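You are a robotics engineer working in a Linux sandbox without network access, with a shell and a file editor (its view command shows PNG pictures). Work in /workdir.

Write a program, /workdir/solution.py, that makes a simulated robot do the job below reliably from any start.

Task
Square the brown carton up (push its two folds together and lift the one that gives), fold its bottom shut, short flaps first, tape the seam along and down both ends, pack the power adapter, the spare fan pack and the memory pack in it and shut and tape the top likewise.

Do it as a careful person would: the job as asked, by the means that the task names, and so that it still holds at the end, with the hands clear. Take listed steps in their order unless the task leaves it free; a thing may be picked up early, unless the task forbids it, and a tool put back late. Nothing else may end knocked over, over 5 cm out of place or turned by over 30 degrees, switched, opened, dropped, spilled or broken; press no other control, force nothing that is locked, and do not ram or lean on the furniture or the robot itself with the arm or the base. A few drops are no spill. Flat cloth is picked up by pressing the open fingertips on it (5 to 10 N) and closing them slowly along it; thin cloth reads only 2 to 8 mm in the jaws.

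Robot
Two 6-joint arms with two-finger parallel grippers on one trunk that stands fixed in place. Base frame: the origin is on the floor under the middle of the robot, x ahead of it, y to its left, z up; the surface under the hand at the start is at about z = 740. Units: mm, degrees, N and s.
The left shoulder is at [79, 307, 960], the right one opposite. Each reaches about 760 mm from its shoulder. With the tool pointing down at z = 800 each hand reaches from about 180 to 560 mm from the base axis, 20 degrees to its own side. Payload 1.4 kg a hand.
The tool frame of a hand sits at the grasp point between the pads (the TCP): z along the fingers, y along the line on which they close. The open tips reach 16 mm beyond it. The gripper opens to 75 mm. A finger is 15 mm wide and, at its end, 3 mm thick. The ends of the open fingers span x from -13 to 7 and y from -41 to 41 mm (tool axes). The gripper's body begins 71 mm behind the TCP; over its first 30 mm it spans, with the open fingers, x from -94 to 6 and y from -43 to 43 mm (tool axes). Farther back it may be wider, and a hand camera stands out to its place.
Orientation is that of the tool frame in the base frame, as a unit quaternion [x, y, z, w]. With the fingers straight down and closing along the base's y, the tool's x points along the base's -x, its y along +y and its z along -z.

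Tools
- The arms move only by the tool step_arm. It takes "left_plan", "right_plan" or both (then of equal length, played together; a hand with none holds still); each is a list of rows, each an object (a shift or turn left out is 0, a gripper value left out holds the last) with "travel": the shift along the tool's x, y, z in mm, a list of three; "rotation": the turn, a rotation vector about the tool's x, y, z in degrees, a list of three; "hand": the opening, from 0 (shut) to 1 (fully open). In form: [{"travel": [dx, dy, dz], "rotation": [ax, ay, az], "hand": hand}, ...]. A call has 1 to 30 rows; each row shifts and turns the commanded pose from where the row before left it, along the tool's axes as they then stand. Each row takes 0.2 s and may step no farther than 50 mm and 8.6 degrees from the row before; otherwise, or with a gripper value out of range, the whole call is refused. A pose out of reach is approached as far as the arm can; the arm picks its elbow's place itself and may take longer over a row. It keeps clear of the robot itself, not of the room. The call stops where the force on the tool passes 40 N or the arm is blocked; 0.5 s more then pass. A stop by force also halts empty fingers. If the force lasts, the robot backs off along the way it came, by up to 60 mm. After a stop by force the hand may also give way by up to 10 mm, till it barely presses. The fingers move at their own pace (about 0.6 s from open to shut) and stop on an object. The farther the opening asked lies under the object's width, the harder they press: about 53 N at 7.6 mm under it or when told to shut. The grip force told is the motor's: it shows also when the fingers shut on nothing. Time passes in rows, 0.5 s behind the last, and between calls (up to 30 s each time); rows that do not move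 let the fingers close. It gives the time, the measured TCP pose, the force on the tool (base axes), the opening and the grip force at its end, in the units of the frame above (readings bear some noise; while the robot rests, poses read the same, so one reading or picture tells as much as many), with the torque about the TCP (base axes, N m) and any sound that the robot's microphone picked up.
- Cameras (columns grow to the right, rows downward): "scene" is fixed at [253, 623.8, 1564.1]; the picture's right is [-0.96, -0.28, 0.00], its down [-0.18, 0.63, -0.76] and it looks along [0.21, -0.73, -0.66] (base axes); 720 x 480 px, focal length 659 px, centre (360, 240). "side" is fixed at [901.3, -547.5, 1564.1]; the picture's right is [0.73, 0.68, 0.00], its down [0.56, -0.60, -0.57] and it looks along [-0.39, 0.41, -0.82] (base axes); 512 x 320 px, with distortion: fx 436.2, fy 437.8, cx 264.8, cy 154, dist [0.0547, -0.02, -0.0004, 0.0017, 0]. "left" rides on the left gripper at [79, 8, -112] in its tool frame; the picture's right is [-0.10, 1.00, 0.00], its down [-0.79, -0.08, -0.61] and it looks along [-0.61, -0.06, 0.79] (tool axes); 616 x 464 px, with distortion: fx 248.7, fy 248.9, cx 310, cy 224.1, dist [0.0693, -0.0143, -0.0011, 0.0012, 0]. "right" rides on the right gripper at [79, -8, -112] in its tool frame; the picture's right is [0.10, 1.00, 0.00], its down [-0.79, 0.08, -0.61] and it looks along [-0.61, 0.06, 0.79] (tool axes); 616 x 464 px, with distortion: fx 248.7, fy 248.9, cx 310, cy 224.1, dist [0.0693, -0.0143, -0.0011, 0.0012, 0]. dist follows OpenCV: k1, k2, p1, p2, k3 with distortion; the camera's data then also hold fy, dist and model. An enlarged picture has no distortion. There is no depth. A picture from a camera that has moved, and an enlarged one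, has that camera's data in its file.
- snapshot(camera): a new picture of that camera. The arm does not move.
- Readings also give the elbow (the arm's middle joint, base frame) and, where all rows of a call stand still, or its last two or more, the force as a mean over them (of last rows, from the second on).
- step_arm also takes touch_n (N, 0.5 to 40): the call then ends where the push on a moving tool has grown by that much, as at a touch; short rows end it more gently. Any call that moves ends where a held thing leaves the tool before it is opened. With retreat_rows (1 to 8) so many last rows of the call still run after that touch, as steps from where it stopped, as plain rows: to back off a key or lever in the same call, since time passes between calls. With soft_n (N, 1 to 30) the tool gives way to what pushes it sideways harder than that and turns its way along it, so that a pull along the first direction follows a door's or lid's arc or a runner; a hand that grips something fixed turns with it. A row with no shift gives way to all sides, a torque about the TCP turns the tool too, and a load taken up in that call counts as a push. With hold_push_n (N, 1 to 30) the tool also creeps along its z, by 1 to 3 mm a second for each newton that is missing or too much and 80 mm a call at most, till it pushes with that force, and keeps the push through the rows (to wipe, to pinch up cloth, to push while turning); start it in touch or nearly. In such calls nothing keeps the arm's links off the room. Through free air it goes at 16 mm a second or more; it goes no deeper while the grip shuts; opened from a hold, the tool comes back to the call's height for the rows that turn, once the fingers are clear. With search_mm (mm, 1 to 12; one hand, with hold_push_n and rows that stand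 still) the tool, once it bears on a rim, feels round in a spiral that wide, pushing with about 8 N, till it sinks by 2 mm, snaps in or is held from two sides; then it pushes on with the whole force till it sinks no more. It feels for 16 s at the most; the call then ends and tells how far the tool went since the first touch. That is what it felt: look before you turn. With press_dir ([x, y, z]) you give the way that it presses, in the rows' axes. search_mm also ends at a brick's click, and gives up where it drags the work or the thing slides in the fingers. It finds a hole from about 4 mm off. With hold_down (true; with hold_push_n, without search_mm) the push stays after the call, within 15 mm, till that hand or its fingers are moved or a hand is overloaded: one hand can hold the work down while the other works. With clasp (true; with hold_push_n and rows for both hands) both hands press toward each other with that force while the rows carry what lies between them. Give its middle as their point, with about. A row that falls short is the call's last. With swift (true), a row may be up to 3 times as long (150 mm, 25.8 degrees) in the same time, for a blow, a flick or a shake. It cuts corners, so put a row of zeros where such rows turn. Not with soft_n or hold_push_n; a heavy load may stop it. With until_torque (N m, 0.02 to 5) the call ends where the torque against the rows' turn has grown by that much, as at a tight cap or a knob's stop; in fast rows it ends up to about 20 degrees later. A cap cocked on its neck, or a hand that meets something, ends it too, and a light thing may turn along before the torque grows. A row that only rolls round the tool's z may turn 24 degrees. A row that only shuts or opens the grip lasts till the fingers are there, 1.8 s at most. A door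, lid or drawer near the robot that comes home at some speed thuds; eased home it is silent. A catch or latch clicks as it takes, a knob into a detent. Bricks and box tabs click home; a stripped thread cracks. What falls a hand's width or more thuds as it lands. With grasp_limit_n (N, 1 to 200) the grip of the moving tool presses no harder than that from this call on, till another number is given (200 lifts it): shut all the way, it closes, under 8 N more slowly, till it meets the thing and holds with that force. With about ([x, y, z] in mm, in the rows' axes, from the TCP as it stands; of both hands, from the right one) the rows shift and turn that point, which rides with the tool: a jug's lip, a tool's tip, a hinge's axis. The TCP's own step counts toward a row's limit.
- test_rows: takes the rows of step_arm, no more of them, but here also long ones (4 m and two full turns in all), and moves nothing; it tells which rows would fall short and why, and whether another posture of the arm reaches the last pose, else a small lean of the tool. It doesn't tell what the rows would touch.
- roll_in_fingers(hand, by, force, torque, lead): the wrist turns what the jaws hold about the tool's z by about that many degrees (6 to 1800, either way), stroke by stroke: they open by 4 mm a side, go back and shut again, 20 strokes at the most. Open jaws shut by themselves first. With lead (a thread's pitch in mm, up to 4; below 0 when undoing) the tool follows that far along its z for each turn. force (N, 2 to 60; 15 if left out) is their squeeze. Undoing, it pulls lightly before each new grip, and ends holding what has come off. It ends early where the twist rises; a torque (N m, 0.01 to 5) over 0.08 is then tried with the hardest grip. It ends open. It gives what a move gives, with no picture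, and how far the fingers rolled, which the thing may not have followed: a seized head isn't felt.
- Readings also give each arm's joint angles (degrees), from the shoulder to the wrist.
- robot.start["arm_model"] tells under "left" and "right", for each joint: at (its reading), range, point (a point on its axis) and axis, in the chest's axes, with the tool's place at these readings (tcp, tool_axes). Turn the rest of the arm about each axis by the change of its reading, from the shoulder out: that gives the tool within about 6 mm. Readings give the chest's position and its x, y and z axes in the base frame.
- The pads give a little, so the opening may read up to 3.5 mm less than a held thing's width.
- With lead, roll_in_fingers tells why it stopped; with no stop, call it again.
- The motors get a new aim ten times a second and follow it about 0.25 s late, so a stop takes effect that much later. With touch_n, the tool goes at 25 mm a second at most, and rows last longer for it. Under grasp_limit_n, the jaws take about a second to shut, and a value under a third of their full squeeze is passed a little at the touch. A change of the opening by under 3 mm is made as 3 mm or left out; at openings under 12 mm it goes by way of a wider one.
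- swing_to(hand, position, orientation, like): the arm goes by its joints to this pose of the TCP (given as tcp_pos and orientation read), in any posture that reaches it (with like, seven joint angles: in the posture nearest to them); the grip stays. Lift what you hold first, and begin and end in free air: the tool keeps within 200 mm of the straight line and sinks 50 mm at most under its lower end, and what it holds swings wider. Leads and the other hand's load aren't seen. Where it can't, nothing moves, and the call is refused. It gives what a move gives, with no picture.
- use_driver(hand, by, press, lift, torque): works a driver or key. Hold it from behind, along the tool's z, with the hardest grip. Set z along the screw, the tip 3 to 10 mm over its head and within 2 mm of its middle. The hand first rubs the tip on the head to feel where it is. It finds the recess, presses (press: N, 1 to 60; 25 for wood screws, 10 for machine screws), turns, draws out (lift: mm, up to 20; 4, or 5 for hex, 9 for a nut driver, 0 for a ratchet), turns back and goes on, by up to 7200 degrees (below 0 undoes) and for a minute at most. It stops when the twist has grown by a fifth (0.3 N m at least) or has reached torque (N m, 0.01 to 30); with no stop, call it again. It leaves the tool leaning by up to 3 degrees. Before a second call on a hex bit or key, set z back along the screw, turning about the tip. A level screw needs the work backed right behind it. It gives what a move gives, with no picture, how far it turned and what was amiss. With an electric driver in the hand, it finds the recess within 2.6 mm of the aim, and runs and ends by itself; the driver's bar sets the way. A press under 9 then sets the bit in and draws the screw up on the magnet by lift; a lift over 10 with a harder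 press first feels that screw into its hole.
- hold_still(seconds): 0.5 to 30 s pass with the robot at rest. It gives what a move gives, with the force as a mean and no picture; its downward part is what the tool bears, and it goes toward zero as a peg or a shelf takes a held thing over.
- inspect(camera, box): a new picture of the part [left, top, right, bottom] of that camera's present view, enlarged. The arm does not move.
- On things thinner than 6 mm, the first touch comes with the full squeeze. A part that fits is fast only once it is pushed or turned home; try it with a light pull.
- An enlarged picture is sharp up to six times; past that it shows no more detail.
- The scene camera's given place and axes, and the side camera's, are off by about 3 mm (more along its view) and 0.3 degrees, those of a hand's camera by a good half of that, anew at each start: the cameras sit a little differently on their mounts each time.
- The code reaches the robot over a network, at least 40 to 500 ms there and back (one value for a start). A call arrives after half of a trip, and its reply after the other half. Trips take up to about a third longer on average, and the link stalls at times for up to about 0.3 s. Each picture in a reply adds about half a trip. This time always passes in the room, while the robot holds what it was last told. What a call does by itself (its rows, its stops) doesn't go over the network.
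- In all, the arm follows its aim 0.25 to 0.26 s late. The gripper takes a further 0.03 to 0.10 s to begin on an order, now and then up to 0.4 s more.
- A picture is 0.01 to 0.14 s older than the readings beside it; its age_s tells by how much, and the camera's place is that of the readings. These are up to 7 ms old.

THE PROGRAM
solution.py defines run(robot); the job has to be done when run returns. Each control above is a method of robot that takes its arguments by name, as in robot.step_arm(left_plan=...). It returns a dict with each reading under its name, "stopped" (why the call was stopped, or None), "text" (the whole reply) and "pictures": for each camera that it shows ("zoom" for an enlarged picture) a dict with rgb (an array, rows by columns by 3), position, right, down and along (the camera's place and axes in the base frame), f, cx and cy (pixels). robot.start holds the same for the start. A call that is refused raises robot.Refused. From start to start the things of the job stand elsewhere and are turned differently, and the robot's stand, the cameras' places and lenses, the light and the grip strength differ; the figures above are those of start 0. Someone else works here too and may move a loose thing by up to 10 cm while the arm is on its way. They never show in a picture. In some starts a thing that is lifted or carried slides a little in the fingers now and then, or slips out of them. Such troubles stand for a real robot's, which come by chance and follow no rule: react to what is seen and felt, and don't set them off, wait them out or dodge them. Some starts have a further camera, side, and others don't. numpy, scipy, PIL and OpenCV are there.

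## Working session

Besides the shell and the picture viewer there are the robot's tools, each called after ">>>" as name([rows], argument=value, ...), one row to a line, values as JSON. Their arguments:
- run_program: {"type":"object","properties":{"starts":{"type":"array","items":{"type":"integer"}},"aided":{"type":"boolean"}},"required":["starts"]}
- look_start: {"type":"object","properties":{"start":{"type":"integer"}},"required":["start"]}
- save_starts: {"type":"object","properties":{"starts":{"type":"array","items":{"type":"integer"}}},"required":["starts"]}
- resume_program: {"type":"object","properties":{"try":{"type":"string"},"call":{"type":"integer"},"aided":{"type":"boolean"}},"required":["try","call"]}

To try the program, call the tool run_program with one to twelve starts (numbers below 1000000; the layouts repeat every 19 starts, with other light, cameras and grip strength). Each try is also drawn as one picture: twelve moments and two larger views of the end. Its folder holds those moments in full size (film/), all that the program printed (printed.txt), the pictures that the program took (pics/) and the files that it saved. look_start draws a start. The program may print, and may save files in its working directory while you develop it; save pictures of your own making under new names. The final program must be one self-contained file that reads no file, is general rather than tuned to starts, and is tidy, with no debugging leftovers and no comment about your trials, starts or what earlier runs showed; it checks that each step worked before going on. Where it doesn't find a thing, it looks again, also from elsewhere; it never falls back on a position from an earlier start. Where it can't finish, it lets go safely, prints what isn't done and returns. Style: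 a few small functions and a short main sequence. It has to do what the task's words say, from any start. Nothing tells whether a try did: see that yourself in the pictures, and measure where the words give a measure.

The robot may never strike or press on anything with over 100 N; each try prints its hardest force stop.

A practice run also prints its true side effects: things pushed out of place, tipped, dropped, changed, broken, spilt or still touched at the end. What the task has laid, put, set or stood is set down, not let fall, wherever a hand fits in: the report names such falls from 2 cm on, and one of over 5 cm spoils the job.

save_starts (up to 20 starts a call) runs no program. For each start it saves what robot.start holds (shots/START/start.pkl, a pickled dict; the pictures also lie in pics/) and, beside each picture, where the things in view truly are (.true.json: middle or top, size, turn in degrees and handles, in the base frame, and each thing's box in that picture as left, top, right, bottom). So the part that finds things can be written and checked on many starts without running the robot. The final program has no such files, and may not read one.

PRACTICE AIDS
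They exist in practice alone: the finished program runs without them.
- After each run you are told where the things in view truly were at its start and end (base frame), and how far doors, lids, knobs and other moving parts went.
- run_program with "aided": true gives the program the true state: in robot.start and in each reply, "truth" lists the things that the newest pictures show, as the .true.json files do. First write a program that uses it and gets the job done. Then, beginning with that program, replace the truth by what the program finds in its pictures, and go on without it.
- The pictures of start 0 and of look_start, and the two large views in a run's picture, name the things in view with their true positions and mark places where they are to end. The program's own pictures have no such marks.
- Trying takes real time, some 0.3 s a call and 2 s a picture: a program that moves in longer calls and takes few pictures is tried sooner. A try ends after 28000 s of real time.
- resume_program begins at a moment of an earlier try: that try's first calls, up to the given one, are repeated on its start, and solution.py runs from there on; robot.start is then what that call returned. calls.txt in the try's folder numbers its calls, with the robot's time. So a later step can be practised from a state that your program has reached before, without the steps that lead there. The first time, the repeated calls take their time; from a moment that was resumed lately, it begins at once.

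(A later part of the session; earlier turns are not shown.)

```bash
cd /workdir && cat src/a_geo.py src/b_rig.py
```

```text
"""Squares a flat carton up, shuts and tapes its bottom, packs three things in it, and shuts and tapes its top.

Lengths are in mm, angles in degrees, forces in N. A pose is a 4 x 4 matrix in the base frame.
The carton's frame has X along the seam toward the robot's left, Y toward the front wall and Z toward the flaps in work.
"""
import collections
import heapq
import itertools
import math

import cv2
import numpy as np
from scipy.spatial.distance import cdist
from scipy.spatial.transform import Rotation


class Trouble(Exception):
    """A step did not work."""


# ---------------------------------------------------------------- geometry

X, Y, Z = np.eye(3)
CORNERS = np.array(list(itertools.product((-1.0, 1.0), repeat=3)))


def sin(degrees):
    return np.sin(np.radians(degrees))


def cos(degrees):
    return np.cos(np.radians(degrees))


def angle(y, x):
    return np.degrees(np.arctan2(y, x))


def unit(v):
    return np.asarray(v, float) / np.linalg.norm(v)


def rot(axis, degrees):
    """Rotation about an axis; a stack of them for an array of angles."""
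    K = np.cross(np.eye(3), unit(axis))
    a = np.asarray(degrees, float)[..., None, None]
    return np.eye(3) + sin(a) * K + (1 - cos(a)) * (K @ K)


def rotvec(R):
    return Rotation.from_matrix(R).as_rotvec(degrees=True)


def from_rotvec(v):
    return Rotation.from_rotvec(np.array(v, float), degrees=True).as_matrix()


def pose(p=(0, 0, 0), R=np.eye(3)):
    T = np.zeros(np.broadcast_shapes(np.shape(p)[:-1], R.shape[:-2]) + (4, 4))
    T[..., :3, :3], T[..., :3, 3], T[..., 3, 3] = R, p, 1
    return T


def flat_pose(x, y, z, yaw):
    return pose(np.stack(np.broadcast_arrays(x, y, z), -1), rot(Z, yaw))


def heading(T):
    return angle(T[1, 0], T[0, 0])


def raised(T, height):
    return pose((0, 0, height)) @ T


def inv(T):
    return np.linalg.inv(T)


def apply(T, points):
    points = np.asarray(points, float)
    if points.ndim == 1:
        return T[..., :3, :3] @ points + T[..., :3, 3]
    return points @ np.swapaxes(T[..., :3, :3], -1, -2) + T[..., None, :3, 3]


def between(A, B, t):
    return pose(A[:3, 3] + t * (B[:3, 3] - A[:3, 3]), A[:3, :3] @ from_rotvec(t * rotvec(A[:3, :3].T @ B[:3, :3])))


def nudged(T, change):
    """T, shifted by change[:3] and turned about its own origin by change[3:6]."""
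    return pose(T[:3, 3] + change[:3], from_rotvec(change[3:6]) @ T[:3, :3])


def nudge_between(A, B):
    return np.r_[B[:3, 3] - A[:3, 3], rotvec(B[:3, :3] @ A[:3, :3].T)]


def aim(z, x):
    """Tool axes with the fingers along z and the camera's side as near to x as may be."""
    z = unit(z)
    x = unit(np.asarray(x, float) - z * np.dot(x, z))
    return np.column_stack([x, np.cross(z, x), z])


def tip_at(p, R):
    """Tool pose that puts the finger tips at p."""
    return pose(p, R) @ pose((0, 0, -16))


def block(low, high):
    return np.where(CORNERS < 0, low, high).astype(float)


def drum(x, y, radius, low, high, sides=24):
    a = np.arange(sides) * 360 / sides
    return np.array([(x + radius * cos(b), y + radius * sin(b), z) for b in a for z in (low, high)])


def box_around(T, points):
    """The box with the axes of T that holds these points of T's frame: its pose and half its size."""
    low, high = np.min(points, 0), np.max(points, 0)
    return T @ pose((low + high) / 2), (high - low) / 2


def box_gap(points, box):
    """Distance of points from a box, below zero inside it."""
    d = np.abs(apply(inv(box[0]), points)) - box[1]
    return np.linalg.norm(np.maximum(d, 0), axis=-1) + np.minimum(d.max(-1), 0)


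# ---------------------------------------------------------------- the arms

SIDE = {'left': 1.0, 'right': -1.0}
OTHER = {'left': 'right', 'right': 'left'}
LIMITS = np.array([[-148, 173], [-88, 118], [24, 175], [-88, 88], [2, 178], [-118, 118]], float)
STIFFNESS = np.array([80e3, 80e3, 80e3, 10e3, 10e3, 10e3])
LEVERS = np.array([7, 7, 6, 4, 3, 2])
NUDGES = np.array(list(itertools.product(range(-60, 61, 5), range(-60, 61, 5), range(-60, 61, 10))))
DOWN = aim(-Z, -X)
BEAM = block((-130, -480, 780), (160, 480, 850))
POLE = block((-110, -60, 780), (50, 60, 1700))


def mount(hand):
    return np.array([60, 300 * SIDE[hand], 960])


def link_frames(hand, q):
    """Frames of the arm's links, from the shoulder to the tool, at joint angles q."""
    s, q = -SIDE[hand], np.moveaxis(q, -1, 0)
    T, frames = pose(mount(hand), rot(Z, s * q[0])), []
    for shift, axis, turn in (((20, 0, 0), Y, q[1]), ((0, 0, 264), Y, q[2]), ((-60, 0, 245), Y, q[3]),
                              ((0, 0, 74), X, s * (q[4] - 90)), ((0, 0, 35.3), Z, s * q[5]), ((44, 0, 131), Z, 0)):
        T = T @ pose(shift, rot(axis, turn))
        frames.append(T)
    return frames


def joints_for(hand, T):
    """Elbow-up joint angles for tool poses. Beyond the arm's length the elbow's angle falls below its limit."""
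    s = -SIDE[hand]
    w = np.moveaxis(apply(T, (-44, 0, -166.3)) - mount(hand), -1, 0)
    yaw = angle(w[1], w[0])
    R = rot(Z, -yaw) @ T[..., :3, :3]
    swing = -np.degrees(np.arcsin(np.clip(R[..., 1, 2], -1, 1)))
    pitch = (angle(R[..., 0, 2], R[..., 2, 2]) + 45) % 360 - 45
    r, z = np.hypot(w[0], w[1]) - 20 - 74 * sin(pitch), w[2] - 74 * cos(pitch)
    upper, fore = 264.0, math.hypot(60, 245)
    reach = (r * r + z * z - upper ** 2 - fore ** 2) / (2 * upper * fore)
    bend = np.degrees(np.arccos(np.clip(reach, -1, 1))) - 100 * np.maximum(reach - 1, 0)
    shoulder = angle(r, z) - angle(fore * sin(bend), upper + fore * cos(bend))
    elbow = bend + angle(60, 245)
    return np.stack([s * yaw, shoulder, elbow, pitch - shoulder - elbow, s * swing + 90, s * angle(R[..., 1, 0], R[..., 1, 1])], -1)


def joint_margin(q):
    return np.minimum(q - LIMITS[:, 0], LIMITS[:, 1] - q).min(-1)


def joint_torques(hand, q, point, force, torque=0.0):
    """Torques (N mm) at the joints from a force at a point of the tool."""
    s, f = -SIDE[hand], link_frames(hand, q)
    axes = [s * Z, f[0][:3, 1], f[1][:3, 1], f[2][:3, 1], s * f[3][:3, 0], s * f[4][:3, 2]]
    origins = [mount(hand)] + [T[:3, 3] for T in f[:5]]
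    return np.array([a @ (np.cross(point - o, force) + torque) for a, o in zip(axes, origins)])


def hand_parts(hand, width):
    """Corners of the convex parts of a hand in its tool frame: the fingers, the body and the camera."""
    w = width / 2
    finger = np.array([(-4, w, 16), (4, w, 16), (-4, w + 3, 16), (4, w + 3, 16), (-16, w, -5), (-16, w + 6, -5), (6, w + 8, -5),
                       (-45, w + 8, -30), (6, w + 15, -30), (-84, w, -64), (-84, w + 12, -64), (6, w, -64), (6, w + 26, -62)])
    camera = np.array([79, 8 * SIDE[hand], -112]) + 17 * CORNERS
    return [finger, finger * (1, -1, 1), block((-94, -48, -101), (6, 48, -66)), camera]


def arm_balls(hand, q, width, load=np.zeros((0, 3))):
    """Middles and radii of balls that cover the arm from the elbow on, with what the hand holds."""
    f = link_frames(hand, q)
    skin = np.vstack(hand_parts(hand, width) + [load, [(-44, y, z) for y in (-48, 48) for z in (-66, -101)], [(-94, 0, -85), (35, 0, -120)]])
    groups = ((f[5], skin, 0), (f[5], [(-44, 0, -125), (-44, 0, -165)], 38), (f[2], [(0, 0, 74), (0, 0, 37), (0, 0, 0)], 48),
              (f[1], [(-60, 0, z) for z in range(0, 220, 50)], 42))
    return np.concatenate([apply(T, p) for T, p, _ in groups], -2), np.concatenate([[r] * len(p) for _, p, r in groups])


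# ---------------------------------------------------------------- moving

class Arm:
    """One arm. Its poses are true ones: the errors of its readings, as far as the pictures have shown them, are taken off.

    The errors are the offsets of its joints (6), the lean (2) and shift (3) of its foot, and the seat of its camera (6)."""

    SPREAD = (0.6, 0.7, 0.6, 2.5, 1.2, 2.5, 0.4, 0.5, 3, 3, 3, 1.5, 1.5, 1.5, 0.2, 0.2, 0.2)
    PLAY = np.r_[0.15, 0.15, 0.15, 0.3, 0.3, 0.6, np.zeros(11)]

    def __init__(self, cell, name):
        self.cell, self.name = cell, name
        self.errors = np.r_[0, 1.0, 0.4, 0, 0, 0, 0, -1.1, np.zeros(9)]
        self.foot = self.foot_for(self.errors)
        self.held, self.hold = None, None
        self.follow_reading()

    def foot_for(self, errors):
        home, lean = pose((340, 280 * SIDE[self.name], 960), DOWN), pose(R=from_rotvec((errors[6], errors[7], 0)))
        bent = lean @ link_frames(self.name, joints_for(self.name, home) + errors[:6])[-1]
        return pose(errors[8:11] + home[:3, 3] - bent[:3, 3]) @ lean

    def correct(self, change):
        self.errors = self.errors + change
        self.foot = self.foot_for(self.errors)

    def camera(self, given, errors):
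        """True pose of the hand's camera, from the one given with its picture."""
        tool = self.foot_for(errors) @ link_frames(self.name, self.q + errors[:6])[-1]
        return tool @ nudged(inv(self.reading) @ given, errors[11:])

    def joints(self, T):
        return joints_for(self.name, inv(self.foot) @ T) - self.errors[:6]

    def tool(self, q):
        return self.foot @ link_frames(self.name, q + self.errors[:6])[-1]

    @property
    def reading(self):
        last = self.cell.last
        return pose(last[self.name + '_tcp_pos'], Rotation.from_quat(last[self.name + '_orientation']).as_matrix())

    @property
    def q(self):
        return joints_for(self.name, self.reading)

    @property
    def place(self):
        return self.tool(self.q)

    @property
    def aim(self):
        return self.tool(self.order)

    @property
    def tip(self):
        return apply(self.place, (0, 0, 16))

    @property
    def width(self):
        return self.cell.last[self.name + '_gripper_width']

    @property
    def force(self):
        return np.array(self.cell.last[self.name + '_wrist_force'])

    @property
    def other(self):
        return self.cell.arms[OTHER[self.name]]

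    def give(self, q, force, point):
        """How far the soft joints give way to a force at a point of the tool."""
        at = apply(link_frames(self.name, q)[-1], point)
        return np.degrees(joint_torques(self.name, q, at, np.asarray(force, float)) / STIFFNESS)

    def sag(self, q):
        if self.held is None:
            return np.zeros(6)
        return self.give(q, -self.held.weight * Z, apply(inv(self.hold), self.held.middle))

    def pushing(self, T, force, point=(0, 0, 0)):
        """The aim with which the tool, held up at T, pushes with this force."""
        q = self.joints(T)
        return self.tool(q + self.give(q, force, point))

    def follow_reading(self):
        self.sent, self.order = self.reading, self.q + self.sag(self.q)

    def rows(self, path, width):
        if joint_margin(path).min() < 0:
            raise Trouble(f'the {self.name} hand cannot reach its aim')
        rows = []
        for q in path:
            T = link_frames(self.name, q - self.sag(q))[-1]
            step = inv(self.sent) @ T
            rows.append({'travel': step[:3, 3].tolist(), 'rotation': rotvec(step[:3, :3]).tolist()})
            self.sent, self.order = T, q
        if width is not None:
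            rows[0]['hand'] = float(np.clip(width / 75, 0, 1))
        return rows

    def move(self, *poses, width=None, **options):
        return self.cell.move({self: poses}, widths={self: width}, **options)

    def stay(self, rows=3, width=None, **options):
        return self.cell.play({self: np.tile(self.order, (rows, 1))}, {self: width}, **options)

    def go(self, T, width=None):
        """Go to T by a free way."""
        self.cell.play({self: paced(self, route(self, self.joints(T)))}, {self: width})

    def settle(self, T, tolerance=1.5):
        """Make up for the joints' friction in free air."""
        for _ in range(3):
            miss = T[:3, 3] - self.place[:3, 3]
            if not tolerance < np.linalg.norm(miss) < 15:
                break
            self.move(pose(0.8 * miss) @ self.aim)

    def hold_down(self, force):
        self.stay(15, hold_push_n=force, press_dir=(self.reading[:3, :3].T @ -Z).tolist(), hold_down=True)

    def lift_off(self, *poses):
        """Leave a hold_down. The robot has shifted the aim by itself; the force tells by how much."""
        wrench = np.r_[self.force, 1000 * np.array(self.cell.last[self.name + '_torque'])]
        self.order = self.q - np.degrees(joint_torques(self.name, self.q, self.reading[:3, 3], wrench[:3], wrench[3:]) / STIFFNESS)
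        self.sent = link_frames(self.name, self.order)[-1]
        self.move(*poses)
        self.follow_reading()

    def balls(self, q, width=None):
        load = np.zeros((0, 3)) if self.held is None else apply(inv(self.hold), self.held.skin())
        middles, radii = arm_balls(self.name, q + self.errors[:6], self.width if width is None else width, load)
        return apply(self.foot, middles), radii

    def clearance(self, q, width=None, boxes=None):
        """Least distance from things, from the other arm and from its own upper arm, at these joint angles."""
        middles, radii = self.balls(q, width)
        others, their_radii = self.other.balls(self.other.q)
        gaps = [box_gap(middles, box) for box in (self.cell.obstacles() if boxes is None else boxes)]
        gaps.append((cdist(middles.reshape(-1, 3), others) - their_radii - 15).min(1).reshape(middles.shape[:-1]))
        upper = apply(link_frames(self.name, q)[0], [(0, 0, z) for z in range(-50, 151, 50)])
        gaps.append(np.linalg.norm(middles[..., None, :] - upper[..., None, :, :], axis=-1).min(-1) - 52)
        return (np.min(gaps, 0) - radii).min(-1)

    def eased(self, T, point=(0, 0, 16), margin=12.0):
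        """T, turned about a point of the tool as little as the reach asks."""
        if joint_margin(self.joints(T)) >= margin:
            return T
        choices = pose(apply(T, point), from_rotvec(NUDGES) @ T[:3, :3]) @ pose(-np.asarray(point, float))
        return choices[np.argmin(np.linalg.norm(NUDGES, axis=1) + 10 * np.maximum(margin - joint_margin(self.joints(choices)), 0))]


def route(arm, goal):
    """Corners of a way through the joint angles that keeps clear of things; an A* search that tests its edges late."""
    ends = np.array([arm.order, goal])
    lifted = [raised(T, up) @ pose((0, 0, -back)) for T in arm.tool(ends) for up, back in ((60, 0), (130, 0), (0, 70), (70, 70))]
    dice = arm.cell.dice
    spots = ends[0] + dice.random((500, 1)) * (goal - ends[0]) + dice.normal(size=(500, 6)) * (20, 25, 30, 30, 25, 30)
    spots = np.vstack([arm.joints(np.array(lifted)), spots])
    spots = spots[joint_margin(spots) > 3]
    boxes = arm.cell.obstacles()
    spots = np.vstack([ends, spots[arm.clearance(spots, boxes=boxes) > 30][:70]])
    length, end_gaps = cdist(spots * LEVERS, spots * LEVERS), arm.clearance(ends, boxes=boxes)

    def lack(a, b):
        q = np.linspace(spots[a], spots[b], int(length[a, b] / 15) + 2)
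        needed = np.minimum(28, (end_gaps - 2 + 0.15 * cdist(q * LEVERS, ends * LEVERS)).min(1))
        return np.maximum(needed - arm.clearance(q, boxes=boxes), 0).max()

    queue, done = [(0.0, 0.0, (0,), True)], set()
    while True:
        _, cost, way, tested = heapq.heappop(queue)
        if way[-1] in done:
            continue
        if not tested:
            cost += 40 * lack(*way[-2:])
            heapq.heappush(queue, (cost + length[way[-1], 1], cost, way, True))
        elif way[-1] != 1:
            done.add(way[-1])
            for k, leg in enumerate(length[way[-1]] + 20):
                heapq.heappush(queue, (cost + leg + length[k, 1], cost + leg, way + (k,), False))
        elif max(map(lack, way, way[1:])) > 20:
            raise Trouble(f'the {arm.name} hand has no free way')
        else:
            return spots[list(way)]


def paced(arm, corners):
    """Joint angles, row by row, along a way, with a short halt at each corner."""
    path = []
    for a, b in zip(corners, corners[1:]):
        share = np.linspace(0, 1, 40)
        T = arm.tool(a + share[:, None] * (b - a))
        rows = np.r_[0, np.cumsum(rows_between(T[:-1], T[1:], 32, 7))]
        path += [a + s * (b - a) for s in np.interp(np.linspace(0, rows[-1], int(rows[-1]) + 2)[1:], rows, share)] + [b]


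def rows_between(A, B, step, turn):
    gap = inv(A) @ B
    return np.maximum(np.linalg.norm(gap[..., :3, 3], axis=-1) / step, np.linalg.norm(rotvec(gap[..., :3, :3]), axis=-1) / turn)
```

```bash
cd /workdir && cat src/c_vision.py
```

```text
# ---------------------------------------------------------------- pictures

class SceneCamera:
    name, SPREAD, PLAY = 'scene', (3, 3, 4, 0.3, 0.3, 0.3), np.full(6, 0.03)

    def __init__(self):
        self.errors = np.zeros(6)

    def correct(self, change):
        self.errors = self.errors + change

    @staticmethod
    def camera(given, errors):
        return nudged(given, errors)


class View:
    """A picture without lens distortion, and which of its pixels are free of the robot and of other things."""

    def __init__(self, eye, picture):
        axes = np.column_stack([picture['right'], picture['down'], picture['along']])
        self.eye, self.given = eye, pose(picture['position'], Rotation.from_matrix(axes).as_matrix())
        self.place = eye.camera(self.given, eye.errors)
        self.f = np.array([picture['f'], picture.get('fy', picture['f'])], float)
        self.centre = np.array([picture['cx'], picture['cy']]) - 0.5
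        height, width = picture['rgb'].shape[:2]
        K = np.array([[self.f[0], 0, self.centre[0]], [0, self.f[1], self.centre[1]], [0, 0, 1]])
        u, v = cv2.initUndistortRectifyMap(K, np.array(picture.get('dist', np.zeros(5))), None, K, (width, height), cv2.CV_32FC1)
        self.rgb = cv2.GaussianBlur(cv2.remap(picture['rgb'].astype(np.float32), u, v, cv2.INTER_LINEAR), (0, 0), 0.7)
        self.inside = ((u > 1) & (v > 1) & (u < width - 2) & (v < height - 2)).astype(np.float32)
        self.free, self.ground = self.inside.copy(), np.median(self.rgb, (0, 1))

    def pixels(self, local):
        return local[..., :2] / np.maximum(local[..., 2:], 5.0) * self.f + self.centre

    def project(self, points):
        return self.pixels(apply(inv(self.place), points))

    def hide(self, corners, spread):
        """Mark what a convex thing covers as not seen."""
        local = apply(inv(self.place), corners)
        if local[:, 2].max() > 20:
            hull = cv2.convexHull(np.clip(self.pixels(local), -5000, 5000).astype(np.int32))
            cv2.fillConvexPoly(self.free, hull, 0)
            cv2.polylines(self.free, [hull], True, 0, 2 * spread + 1)

    def hide_arm(self, arm):
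        for part in hand_parts(arm.name, arm.width)[:3 if arm is self.eye else 4]:
            self.hide(apply(arm.place, part), 5)
        frames = link_frames(arm.name, arm.q)
        spine = [mount(arm.name), *(apply(frames[k], p) for k, p in ((0, (0, 0, 0)), (1, (0, 0, 0)), (1, (-60, 0, 0)), (2, (0, 0, 0)),
                                                                     (3, (0, 0, 0)), (5, (-44, 0, -135))))]
        for a, b in zip(spine, spine[1:]):
            for middle in apply(inv(self.place), np.linspace(a, b, 8)):
                if middle[2] > 40 and arm is not self.eye:
                    cv2.circle(self.free, np.int32(self.pixels(middle)).tolist(), int(58 * self.f[0] / middle[2]), 0, -1)
        if arm is self.eye:
            self.free[int(self.centre[1] + 0.3 * self.f[1]):] = 0

    def tint(self):
        """Logarithms of red, green and blue against the board's."""
        return np.moveaxis(np.log((self.rgb + 8) / (self.ground + 8)).astype(np.float32), -1, 0)


def sample(image, pixels):
    flat = np.asarray(pixels, np.float32).reshape(-1, pixels.shape[-2], 2)
    return cv2.remap(image, flat[..., 0], flat[..., 1], cv2.INTER_LINEAR).reshape(pixels.shape[:-1] + image.shape[2:])


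def commonest(colours):
    logs = np.log(colours + 8)
    logs -= 0.8 * logs.mean(1, keepdims=True)
    alike = cdist(logs, logs) < 0.06
    return np.median(colours[alike[alike.sum(1).argmax()]], 0)


def ramp(value, low, high):
    return np.clip((value - low) / (high - low), 0, 1).astype(np.float32)


# Each of these gives how much each pixel looks like a part of the thing, and how much like that thing alone.

def carton_colours(view):
    r, _, b = np.moveaxis(view.rgb, -1, 0)
    brown = ramp((r - b) / (r + b + 12), -0.04, 0.3)
    return brown, brown


def gun_colours(view):
    r, g, _ = np.moveaxis(view.rgb, -1, 0)
    return carton_colours(view)[0], ramp((r - g) / (r + g + 12), 0.17, 0.3)


def board_colours(view):
    _, g, b = view.tint()
    grey = ramp(b + 3 * (b - g), -0.8, 0.25)
    return grey, 0.25 * grey


def black_colours(view):
    r, g, b = view.tint()
    dark = ramp(-np.maximum(np.maximum(r, g), b), 0.15, 1.0)
    return dark, dark


def printed_colours(view, ink):
    r, g, b = view.tint()
    return np.maximum(ink, np.maximum(ramp(r + g + b, 0.2, 1.4), ramp(r - b, 0.04, 0.25))), ink


def blue_colours(view):
    r, g, b = view.tint()
    return printed_colours(view, ramp(np.minimum(b - r, 2.5 * (b - g)), 0.1, 0.6))


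def green_colours(view):
    r, g, b = view.tint()
    return printed_colours(view, ramp(np.minimum(g - r, g - b), 0.05, 0.3))


def outline(view, parts, spacing=3.5):
    """Points on the outline of convex parts (corners in the camera's frame), as shares between two corners, with outward normals."""
    hulls, ends, shares, normals, first = [], [np.zeros((0, 2), int)], [np.zeros(0)], [np.zeros((0, 2))], 0
    for corners in parts:
        if corners[:, 2].min() > 15:
            pixels = view.pixels(corners)
            order = cv2.convexHull(pixels.astype(np.float32), returnPoints=False)[:, 0]
            sides = np.roll(pixels[order], -1, 0) - pixels[order]
            lengths = np.linalg.norm(sides, axis=1) + 1e-9
            outward = sides[:, ::-1] * (1, -1) / lengths[:, None]
            run = np.r_[0, np.cumsum(np.minimum(lengths, 600))]
            at = np.arange(spacing / 2, run[-1], spacing)
            k = np.searchsorted(run, at) - 1
            hulls.append((outward, (pixels[order] * outward).sum(1)))
            ends.append(first + np.c_[order[k], np.roll(order, -1)[k]])
            shares.append((at - run[k]) / np.diff(run)[k])
            normals.append(outward[k])
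        first += len(corners)
    ends, shares, normals = np.vstack(ends), np.concatenate(shares)[:, None], np.vstack(normals)
    pixels = outline_pixels(view, parts, ends, shares)
    keep = (pixels > 2).all(1) & (pixels < np.array(view.free.shape[::-1]) - 3).all(1)
    for (outward, limits), out in itertools.product(hulls, (0.3, 2.0, 5.0)):
        keep &= ((pixels + out * normals) @ outward.T - limits).max(1) > 0
    return ends[keep], shares[keep], normals[keep]


def outline_pixels(view, parts, ends, shares):
    corners = np.vstack(parts)
    return view.pixels(corners[ends[:, 0]] * (1 - shares) + corners[ends[:, 1]] * shares)


def edges_near(view, likeness, pixels, normals, reach):
    """Along each normal: how far off the thing's edge is, and how clear it is (below 0 where it is hidden)."""
    steps = np.arange(-reach - 4, reach + 4.1, 0.5)
    lines = pixels[:, None] + steps[:, None] * normals[:, None]
    kernel = np.r_[np.linspace(0.5, 1, 8), 0, -np.linspace(1, 0.5, 8)][None] / 6
    drop = cv2.filter2D(sample(likeness, lines), -1, kernel)[:, 8:-8]
    clear = cv2.erode(sample(view.free, lines), np.ones((1, 13)))[:, 8:-8] > 0.99
    steps = steps[8:-8]
    peaks = clear & (drop >= np.roll(drop, 1, 1)) & (drop >= np.roll(drop, -1, 1))
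    peaks[:, [0, -1]] = False
    score = np.where(peaks, drop * (1 - 0.5 * (steps / reach) ** 2), 0)
    best = np.clip(score.argmax(1), 1, len(steps) - 2)
    a, b, c = (drop[np.arange(len(best)), best + k] for k in (-1, 0, 1))
    offset = steps[best] + np.clip(0.25 * (a - c) / np.minimum(a - 2 * b + c, -1e-6), -0.25, 0.25)
    return offset, np.where(clear[:, len(steps) // 2], np.where(score.max(1) > 0, b, 0), -1)


Fit = collections.namedtuple('Fit', 'change covariance share count')


def fit_outline(view, likeness, shape, expected):
    """Find the change x, of expected covariance, at which the parts shape(x) match the picture."""
    prior, x = inv(expected), np.zeros(len(expected))
    for reach in (28, 22, 16, 12, 9, 6, 4, 4):
        parts = shape(x)
        ends, shares, normals = outline(view, parts)
        if len(ends) < 8:
            return Fit(x, expected, 0.0, 0)
        pixels = outline_pixels(view, parts, ends, shares)
        J = np.column_stack([((outline_pixels(view, shape(x + 0.05 * e), ends, shares) - pixels) * normals).sum(1) / 0.05
                             for e in np.eye(len(x))])
        offset, clearness = edges_near(view, likeness, pixels, normals, reach)
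        trust, step = ramp(clearness, 0.1, 0.4), np.zeros(len(x))
        for scale in reach * np.array([0.6, 0.4, 0.3, 0.2, 0.2]):
            miss = offset - J @ step
            weight = trust / (1 + (miss / scale) ** 2) ** 2 / (1.3 + 0.35 * reach) ** 2
            information = J.T @ (J * weight[:, None]) + prior
            step = np.linalg.solve(information, J.T @ (weight * offset) - prior @ x)
        x = x + step
    count = int(((np.abs(miss) < 2.0) & (trust > 0.3)).sum())
    return Fit(x, inv(information), count / max((clearness >= 0).sum(), 1), count)


def likely_places(view, thing, middle, values, reach, cell_size=4):
    """The best few places for a thing: its outline is slid over the picture as that falls on the level of its middle."""
    likeness, mark = thing.colours(view)
    steps = np.arange(-reach - thing.radius - 30, reach + thing.radius + 30, cell_size)
    grid = middle[:3, 3] + np.stack(np.broadcast_arrays(steps[None], steps[:, None], 0), -1)
    pixels = view.project(grid)
    free = sample(view.free, pixels) * (apply(inv(view.place), grid)[..., 2] > 30)
    evidence, marked = ((sample(image, pixels) * free).astype(np.float32) for image in (likeness - 0.5, mark))
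    distance = np.linalg.norm(grid - middle[:3, 3], axis=-1)
    allowed = thing.cell.on_board(grid, -30) & (distance < reach)
    turns, scores = [nudged(middle, np.r_[np.zeros(5), yaw]) for yaw in thing.yaws], []
    for T in turns:
        stamp = np.zeros((int(2 * thing.radius + 120) // cell_size | 1,) * 2, np.float32)
        for part in thing.parts(values):
            rays = apply(T, part) - view.place[:3, 3]
            shadow = view.place[:3, 3] + rays * (middle[2, 3] - view.place[2, 3]) / np.minimum(rays[:, 2:], -20) - middle[:3, 3]
            cv2.fillConvexPoly(stamp, cv2.convexHull(np.int32(np.round(shadow[:, :2] / cell_size + len(stamp) // 2))), 1)
        inner, outer = stamp - cv2.erode(stamp, np.ones((7, 7))), cv2.dilate(stamp, np.ones((7, 7))) - stamp
        edged = cv2.filter2D(evidence, -1, inner / inner.sum() - outer / outer.sum(), borderType=0)
        filled = cv2.filter2D(marked, -1, stamp / stamp.sum(), borderType=0)
        scores.append(np.where(allowed & (filled > 0.08), edged + filled - 0.03 * distance / reach, -1))
    scores, places = np.array(scores), []
    while len(places) < 4 and scores.max() > 0.15:
        k, row, column = np.unravel_index(scores.argmax(), scores.shape)
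        places.append(pose(grid[row, column], turns[k][:3, :3]))
        scores[max(k - 1, 0):k + 2, max(row - 6, 0):row + 7, max(column - 6, 0):column + 7] = -1
    return places


# ---------------------------------------------------------------- the things

class Thing:
    """A thing with the corners of its convex parts in its own frame. Its place is None while it is not known.

    Its guesses are other pairs of place and values that it may have, till it is seen again."""

    def __init__(self, cell, name, colours, shape, yaws, weight=0.0, middle=(0, 0, 0)):
        self.cell, self.name, self.colours, self.shape, self.yaws = cell, name, colours, shape, yaws
        self.weight, self.middle = weight, middle
        self.place, self.values, self.guesses = None, np.zeros(0), []

    def parts(self, values=None):
        return self.shape

    def skin(self):
        return np.vstack([part[::len(part) // 16 + 1] for part in self.parts()])

    @property
    def radius(self):
        return np.linalg.norm(self.skin(), axis=1).max()

    def box(self):
        return box_around(self.place, self.skin())

    def matches(self, fit):
        return fit.share > (0.55 if self is self.cell.board else 0.7) and fit.count > 22

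    def expect(self, spread, *guesses):
        (self.place, self.values), *self.guesses = guesses
        self.cell.belief.reset(self, spread)

    def correct(self, change):
        if self.place is not None:
            self.place, self.values = nudged(self.place, change), self.values + change[6:]


class Carton(Thing):
    """Its values are the skew (0 when square) and the angles of the flaps: left, right, front, back at +Z, then at -Z."""

    def __init__(self, cell):
        super().__init__(cell, 'carton', carton_colours, None, range(-36, 37, 6))
        self.values = np.r_[88.0, np.zeros(8)]

    def parts(self, values=None):
        skew, *flaps = self.values if values is None else values
        across, parts = np.array([sin(skew), cos(skew), 0]), []
        for k, (middle, way, length, height) in enumerate(((110 * X, across, 75, 41.5), (-110 * X, -across, 75, 41.5),
                                                           (75 * across, -X, 110, 45.5), (-75 * across, X, 110, 45.5))):
            out = np.array([way[1], -way[0], 0])
            middle = middle + 1.75 * out
            parts.append(middle + CORNERS @ np.array([length * way, 1.75 * out, height * Z]))
            for up, fold in ((Z, flaps[k]), (-Z, flaps[k + 4])):
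                along, face = cos(fold) * up - sin(fold) * out, cos(fold) * out + sin(fold) * up
                parts.append(middle + height * up + 38 * along + CORNERS @ np.array([(length - 2) * way, 1.75 * face, 38 * along]))
        return parts


class Belief:
    """A Kalman filter over the errors of arms and cameras and the places of things."""

    def __init__(self):
        self.spans, self.covariance = {}, np.zeros((0, 0))

    def reset(self, item, spread):
        if item not in self.spans:
            self.spans[item] = len(self.covariance) + np.arange(len(spread))
            self.covariance = np.pad(self.covariance, (0, len(spread)))
        self.covariance[self.spans[item]] = self.covariance[:, self.spans[item]] = 0
        self.loosen(item, spread)

    def loosen(self, item, spread):
        span = self.spans[item][:len(spread)]
        self.covariance[span, span] += np.square(spread)

    def link(self, view, thing, place):
        """How a thing's look in a picture hangs on all that is estimated, and the covariance to expect of that look."""
        eye = view.eye
        J = np.column_stack([nudge_between(place, view.place @ inv(eye.camera(view.given, eye.errors + 0.01 * e)) @ place) / 0.01
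                             for e in np.eye(len(eye.errors))])
        A = np.zeros((len(self.spans[thing]), len(self.covariance)))
        A[:, self.spans[thing]], A[:6, self.spans[eye]] = np.eye(len(A)), J
        expected = A @ self.covariance @ A.T + 1e-4 * np.eye(len(A))
        expected[:6, :6] += J * eye.PLAY ** 2 @ J.T
        return A, expected

    def fit(self, view, thing, place, values):
        def shape(x):
            T = inv(view.place) @ nudged(place, x)
            return [apply(T, part) for part in thing.parts(values + x[6:])]
        return fit_outline(view, thing.colours(view)[0], shape, self.link(view, thing, place)[1])

    def best_fit(self, view, thing, guesses):
        """The fit, place and values of the guess that matches a view best, or None."""
        fits = [(self.fit(view, thing, *guess), *guess) for guess in guesses]
        return max((f for f in fits if thing.matches(f[0])), key=lambda f: f[0].share ** 3 * f[0].count, default=None)

    def update(self, view, thing, fit):
        A, expected = self.link(view, thing, thing.place)
        gain = self.covariance @ A.T @ inv(expected)
        self.covariance -= gain @ (expected - fit.covariance) @ gain.T
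        for item, span in self.spans.items():
            item.correct(gain[span] @ fit.change)
        view.place = view.eye.camera(view.given, view.eye.errors)
```

```bash
cd /workdir && cat src/d_cell.py src/e_look.py
```

```text
# ---------------------------------------------------------------- the work cell

TOP = 748.0
FOUND = np.array([20, 20, 0.7, 0.4, 0.4, 10])
ROLLER = np.array([141.5, -50.5, 0])
BOARD_SHAPE = [block((-180, y, -1), (180, y + 220, 0)) for y in (-440, -220, 0, 220)]
GUN_SHAPE = [drum(36, 9, 54, -24, 24), block((-152, -29, -16), (-30, -6, 16)), drum(*ROLLER[:2], 12, -24, 24, 8)]
PACKS = (('fan pack', blue_colours, (85, 56, 26)), ('power adapter', black_colours, (108, 46, 30)), ('memory pack', green_colours, (92, 44, 20)))


class Cell:
    """The robot and the things before it."""

    def __init__(self, robot):
        self.robot, self.last, self.heard = robot, robot.start, ''
        self.dice = np.random.default_rng(0)
        self.arms = {name: Arm(self, name) for name in SIDE}
        self.left, self.right, self.scene = self.arms['left'], self.arms['right'], SceneCamera()
        self.board = Thing(self, 'board', board_colours, BOARD_SHAPE, range(-12, 13, 4))
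        self.carton = Carton(self)
        self.gun = Thing(self, 'tape gun', gun_colours, GUN_SHAPE, range(0, 360, 12), 5.2, (20, -5, -3))
        self.packs = [Thing(self, name, colours, [CORNERS * size / 2], range(0, 180, 15), 1.0) for name, colours, size in PACKS]
        self.belief = Belief()
        for eye in (self.left, self.right, self.scene):
            self.belief.reset(eye, eye.SPREAD)
        for thing in [self.board, self.carton, self.gun] + self.packs:
            self.belief.reset(thing, np.r_[FOUND, np.full(len(thing.values), 2.0)])

    def play(self, paths, widths, **options):
        """Run equally long paths of joint angles, one set a row. Returns False if a touch that was asked for ended them."""
        for first in range(0, len(next(iter(paths.values()))), 30):
            plans = {arm.name + '_plan': arm.rows(path[first:first + 30], widths.get(arm)) for arm, path in paths.items()}
            self.last = self.robot.step_arm(**plans, **options)
            self.heard += ''.join(line for line in self.last['text'].splitlines() if 'heard' in line)
            short = [arm for arm in paths if f'{arm.name} hand out of reach' in self.last['text']]
            for arm in self.arms.values() if self.last['stopped'] else short:
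                arm.follow_reading()
            if self.last['stopped'] and 'touch_n' in options:
                return False
            if self.last['stopped'] or short:
                raise Trouble(f'a move was stopped: {self.last["stopped"] or "out of reach"}')
        return True

    def move(self, goals, step=30.0, turn=7.0, widths=None, **options):
        """Move one or both hands straight through the poses given for them."""
        paths = {arm: [arm.aim] for arm in goals}
        for poses in zip(*goals.values()):
            legs = [(path, path[-1], T) for path, T in zip(paths.values(), poses)]
            rows = int(max(rows_between(A, B, step, turn) for _, A, B in legs)) + 1
            for path, A, B in legs:
                path += [between(A, B, (k + 1) / rows) for k in range(rows)]
        return self.play({arm: arm.joints(np.array(path[1:])) for arm, path in paths.items()}, widths or {}, **options)

    def loose_things(self):
        held = [arm.held for arm in self.arms.values()]
        return [thing for thing in [self.carton, self.gun] + self.packs if thing.place is not None and thing not in held]

    def obstacles(self, but=()):
        """Boxes round the table, the robot's stand, the card that leans behind the board, and the things."""
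        boxes = [box_around(np.eye(4), points) for points in (block((-500, -2000, 0), (2000, 2000, TOP)), BEAM, POLE)]
        if self.board.place is not None:
            boxes.append(box_around(self.board.place @ pose((197, 0, 0), rot(Y, 24)), block((0, -600, -50), (300, 600, 380))))
        return boxes + [thing.box() for thing in self.loose_things() if thing not in but]

    def on_board(self, points, margin):
        if self.board.place is None:
            return np.ones(np.shape(points)[:-1], bool)
        return (np.abs(apply(inv(self.board.place), points)[..., :2]) < (180 - margin, 440 - margin)).all(-1)

    def view(self, eye):
        self.last = {**self.last, **self.robot.snapshot(camera=eye.name)}
        return self.prepared(eye, self.last['pictures'][eye.name])

    def prepared(self, eye, picture):
        """The view of a picture, with the robot marked in it and the board's colour taken from it."""
        view = View(eye, picture)
        view.hide(BEAM, 2)
        for arm in self.arms.values():
            view.hide_arm(arm)
            if arm.held is not None:
                arm.held.place = arm.place @ inv(arm.hold)
        view.inside = view.free
        return view

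    def single_out(self, view, thing):
        view.free = view.inside.copy()
        for other in [self.carton, self.gun] + self.packs:
            if other is not thing and other.place is not None:
                view.hide(apply(other.place, other.skin()), 3)
        if self.board.place is not None:
            spots = np.stack(np.meshgrid(np.arange(-160, 161, 16), np.arange(-420, 421, 20), 0), -1)[:, :, 0]
            pixels = view.project(apply(self.board.place, spots))
            colours = sample(view.rgb, pixels)[sample(view.free, pixels) > 0.99]
            if len(colours) > 10:
                view.ground = commonest(colours)

    def see(self, view, thing, near=None, reach=160):
        """Measure a thing in a view, and search round about if it is not where it was believed.

        Returns how far off the thing may still be, as seen from that camera: without bound if it was not seen."""
        self.single_out(view, thing)
        guesses = [(thing.place, thing.values)] + thing.guesses
        best = self.belief.best_fit(view, thing, guesses) if thing.place is not None else None
        if best is None and reach:
            before = self.belief.covariance.copy()
            self.belief.loosen(thing, FOUND)
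            best = self.belief.best_fit(view, thing, [(T, values) for place, values in guesses
                                                      for T in likely_places(view, thing, place if near is None else near, values, reach)])
            if best is None:
                self.belief.covariance = before
        if best is None:
            return math.inf
        (fit, thing.place, thing.values), thing.guesses = best, []
        self.belief.update(view, thing, fit)
        x, y, *_, yaw = np.diag(fit.covariance)[:6]
        return math.sqrt(x + y + yaw * (thing.radius / 57) ** 2)


# ---------------------------------------------------------------- looking for things

TURNS = np.array([rot(Z, way) @ rot(Y, lean) @ rot(Z, roll - way) @ DOWN for lean in range(0, 76, 15)
                  for way in np.linspace(0, 360, 1 + lean // 3, endpoint=False) for roll in range(0, 360, 20)])
SIGHT = unit((-0.22, 0, 1))
LYING = np.array([[0, 0, -1.0], [1, 0, 0], [0, -1, 0]])
SURE = 4.0
PUSHED = (8, 8, 0.5, 0.3, 0.3, 4)


def viewpoint(arm, thing, target, distance, tried=(), along=None):
    """Joint angles from which the hand's camera has a free view of the target: near by, but unlike those tried."""
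    T = pose(target, TURNS) @ pose(-distance * SIGHT - (79, 0, -112))
    q = arm.joints(T)
    T, q = T[joint_margin(q) > 8], q[joint_margin(q) > 8]
    eyes = apply(T, (79, 0, -112))
    rays = np.linspace(eyes, target, 10)[:-1]
    others, radii = arm.other.balls(arm.other.q)
    gaps = [(cdist(rays.reshape(-1, 3), others) - radii - 40).min(1).reshape(rays.shape[:-1])]
    gaps += [box_gap(rays, box) - 15 for box in arm.cell.obstacles(but=[thing])[1:]]
    cost = np.linalg.norm((q - arm.order) * LEVERS, axis=1) + 30 * np.maximum(-np.min(gaps, (0, 1)), 0)
    cost += 100 * np.maximum(35 - arm.clearance(q), 0)
    cost += 2500 * (1 - (target - eyes) / distance @ unit(-Z if along is None else along))
    for earlier in tried:
        cost += 15 * np.maximum(80 - np.linalg.norm((q - earlier) * (1, 1, 1, 1, 1.5, 0.6), axis=1), 0)
    if len(q) == 0:
        raise Trouble(f'the {arm.name} hand cannot get a view of the {thing.name}')
    return q[cost.argmin()]


def lying_at(thing, x, y, yaw=0.0):
    return flat_pose(x, y, TOP + (29 if thing is thing.cell.gun else thing.skin()[:, 2].max()), yaw)


def find(arm, thing, distance=260, along=None, sure=SURE):
    """Look with a hand's camera, from one place after another, till the thing's place is known well."""
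    cell, tried = arm.cell, []
    cell.belief.loosen(thing, PUSHED)
    spots = itertools.cycle(SIDE[arm.name] * np.array([(70, 320, 0), (-40, 300, 0), (0, 0, 0), (0, -250, 0)]))
    for attempt in range(8):
        near, away = thing.place, distance + 20 * attempt
        if near is None or (attempt > 3 and thing is not cell.carton):
            near, away = lying_at(thing, *apply(cell.board.place, next(spots))[:2]), 420
        tried.append(viewpoint(arm, thing, near[:3, 3], away, tried, along))
        arm.go(arm.tool(tried[-1]))
        view = cell.view(arm)
        doubt = cell.see(view, thing, near, 280)
        spot_packs(cell, view, near)
        if doubt < sure:
            return
        if attempt % 2:
            cell.see(cell.view(cell.scene), thing, near, 450)
    raise Trouble(f'the {thing.name} is not found')


def spot_packs(cell, view, near):
    """Search a view for the packs whose places are not known."""
    for pack in cell.packs:
        if pack.place is None:
            cell.see(view, pack, lying_at(pack, *near[:2, 3]), 480)


def glance(thing, *eyes):
    """Measure a thing anew with cameras that stay where they are. Tells whether one of them saw it."""
    cell = thing.cell
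    cell.belief.loosen(thing, PUSHED)
    return min(cell.see(cell.view(eye), thing) for eye in eyes) < 2.5 * SURE


def approach(thing, width, goals):
    """Bring hands to the places that goals() gives by a thing, and follow the thing if it has been moved meanwhile."""
    cell = thing.cell
    for _ in range(4):
        before, arms = apply(thing.place, thing.skin()), goals()
        for arm, T in arms.items():
            arm.go(T, width)
        if not glance(thing, cell.scene, *arms):
            find(next(iter(arms)), thing)
        elif np.linalg.norm(apply(thing.place, thing.skin()) - before, axis=1).max() < 15:
            return
    raise Trouble(f'the {thing.name} is not seen from near by')


def rest(arm, width=None):
    arm.go(pose((290, 400 * SIDE[arm.name], 990), rot(Z, 20 * SIDE[arm.name]) @ DOWN), width)


def find_flat_carton(cell):
    """Search the table before the robot with the scene camera, then with the hands' cameras."""
    near, tried = pose((450, -150, TOP + 6), LYING), []
    view = cell.prepared(cell.scene, cell.last['pictures']['scene'])
    for arm in (cell.right, cell.left) * 3:
        if cell.see(view, cell.carton, near, 350) < 10:
            return
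        tried.append(viewpoint(arm, cell.carton, near[:3, 3], 420, tried))
        arm.go(arm.tool(tried[-1]))
        view = cell.view(arm)
        if cell.see(view, cell.carton, near, 350) > 10:
            rest(arm)
            view = cell.view(cell.scene)
    raise Trouble('the carton is not found')


def calibrate(arm, looks=4):
    """Look at the flat carton from many sides, which shows the errors of the arm's readings."""
    cell, tried, seen = arm.cell, [], 0
    while seen < looks:
        if len(tried) > 2 * looks:
            raise Trouble(f'the {arm.name} camera does not see the carton')
        tried.append(viewpoint(arm, cell.carton, cell.carton.place[:3, 3], 340, tried, (0.3, -0.3 * SIDE[arm.name], -1)))
        arm.go(arm.tool(tried[-1]))
        view = cell.view(arm)
        seen += cell.see(view, cell.carton) < SURE
        cell.see(view, cell.board)
        spot_packs(cell, view, cell.board.place)


def survey(cell):
    find_flat_carton(cell)
    cell.board.place = flat_pose(*cell.carton.place[:2, 3], TOP, 0)
    cell.belief.reset(cell.board, (40, 40, 0.5, 0.1, 0.1, 4))
    for arm in (cell.left, cell.right):
        rest(arm)
    view = cell.view(cell.scene)
    cell.see(view, cell.board)
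    cell.see(view, cell.gun, lying_at(cell.gun, *cell.board.place[:2, 3]), 480)
    spot_packs(cell, view, cell.board.place)
    for arm, things in ((cell.right, [cell.gun]), (cell.left, cell.packs)):
        calibrate(arm)
        for thing in things:
            find(arm, thing, 300, sure=1.5 * SURE)
        rest(arm)
```

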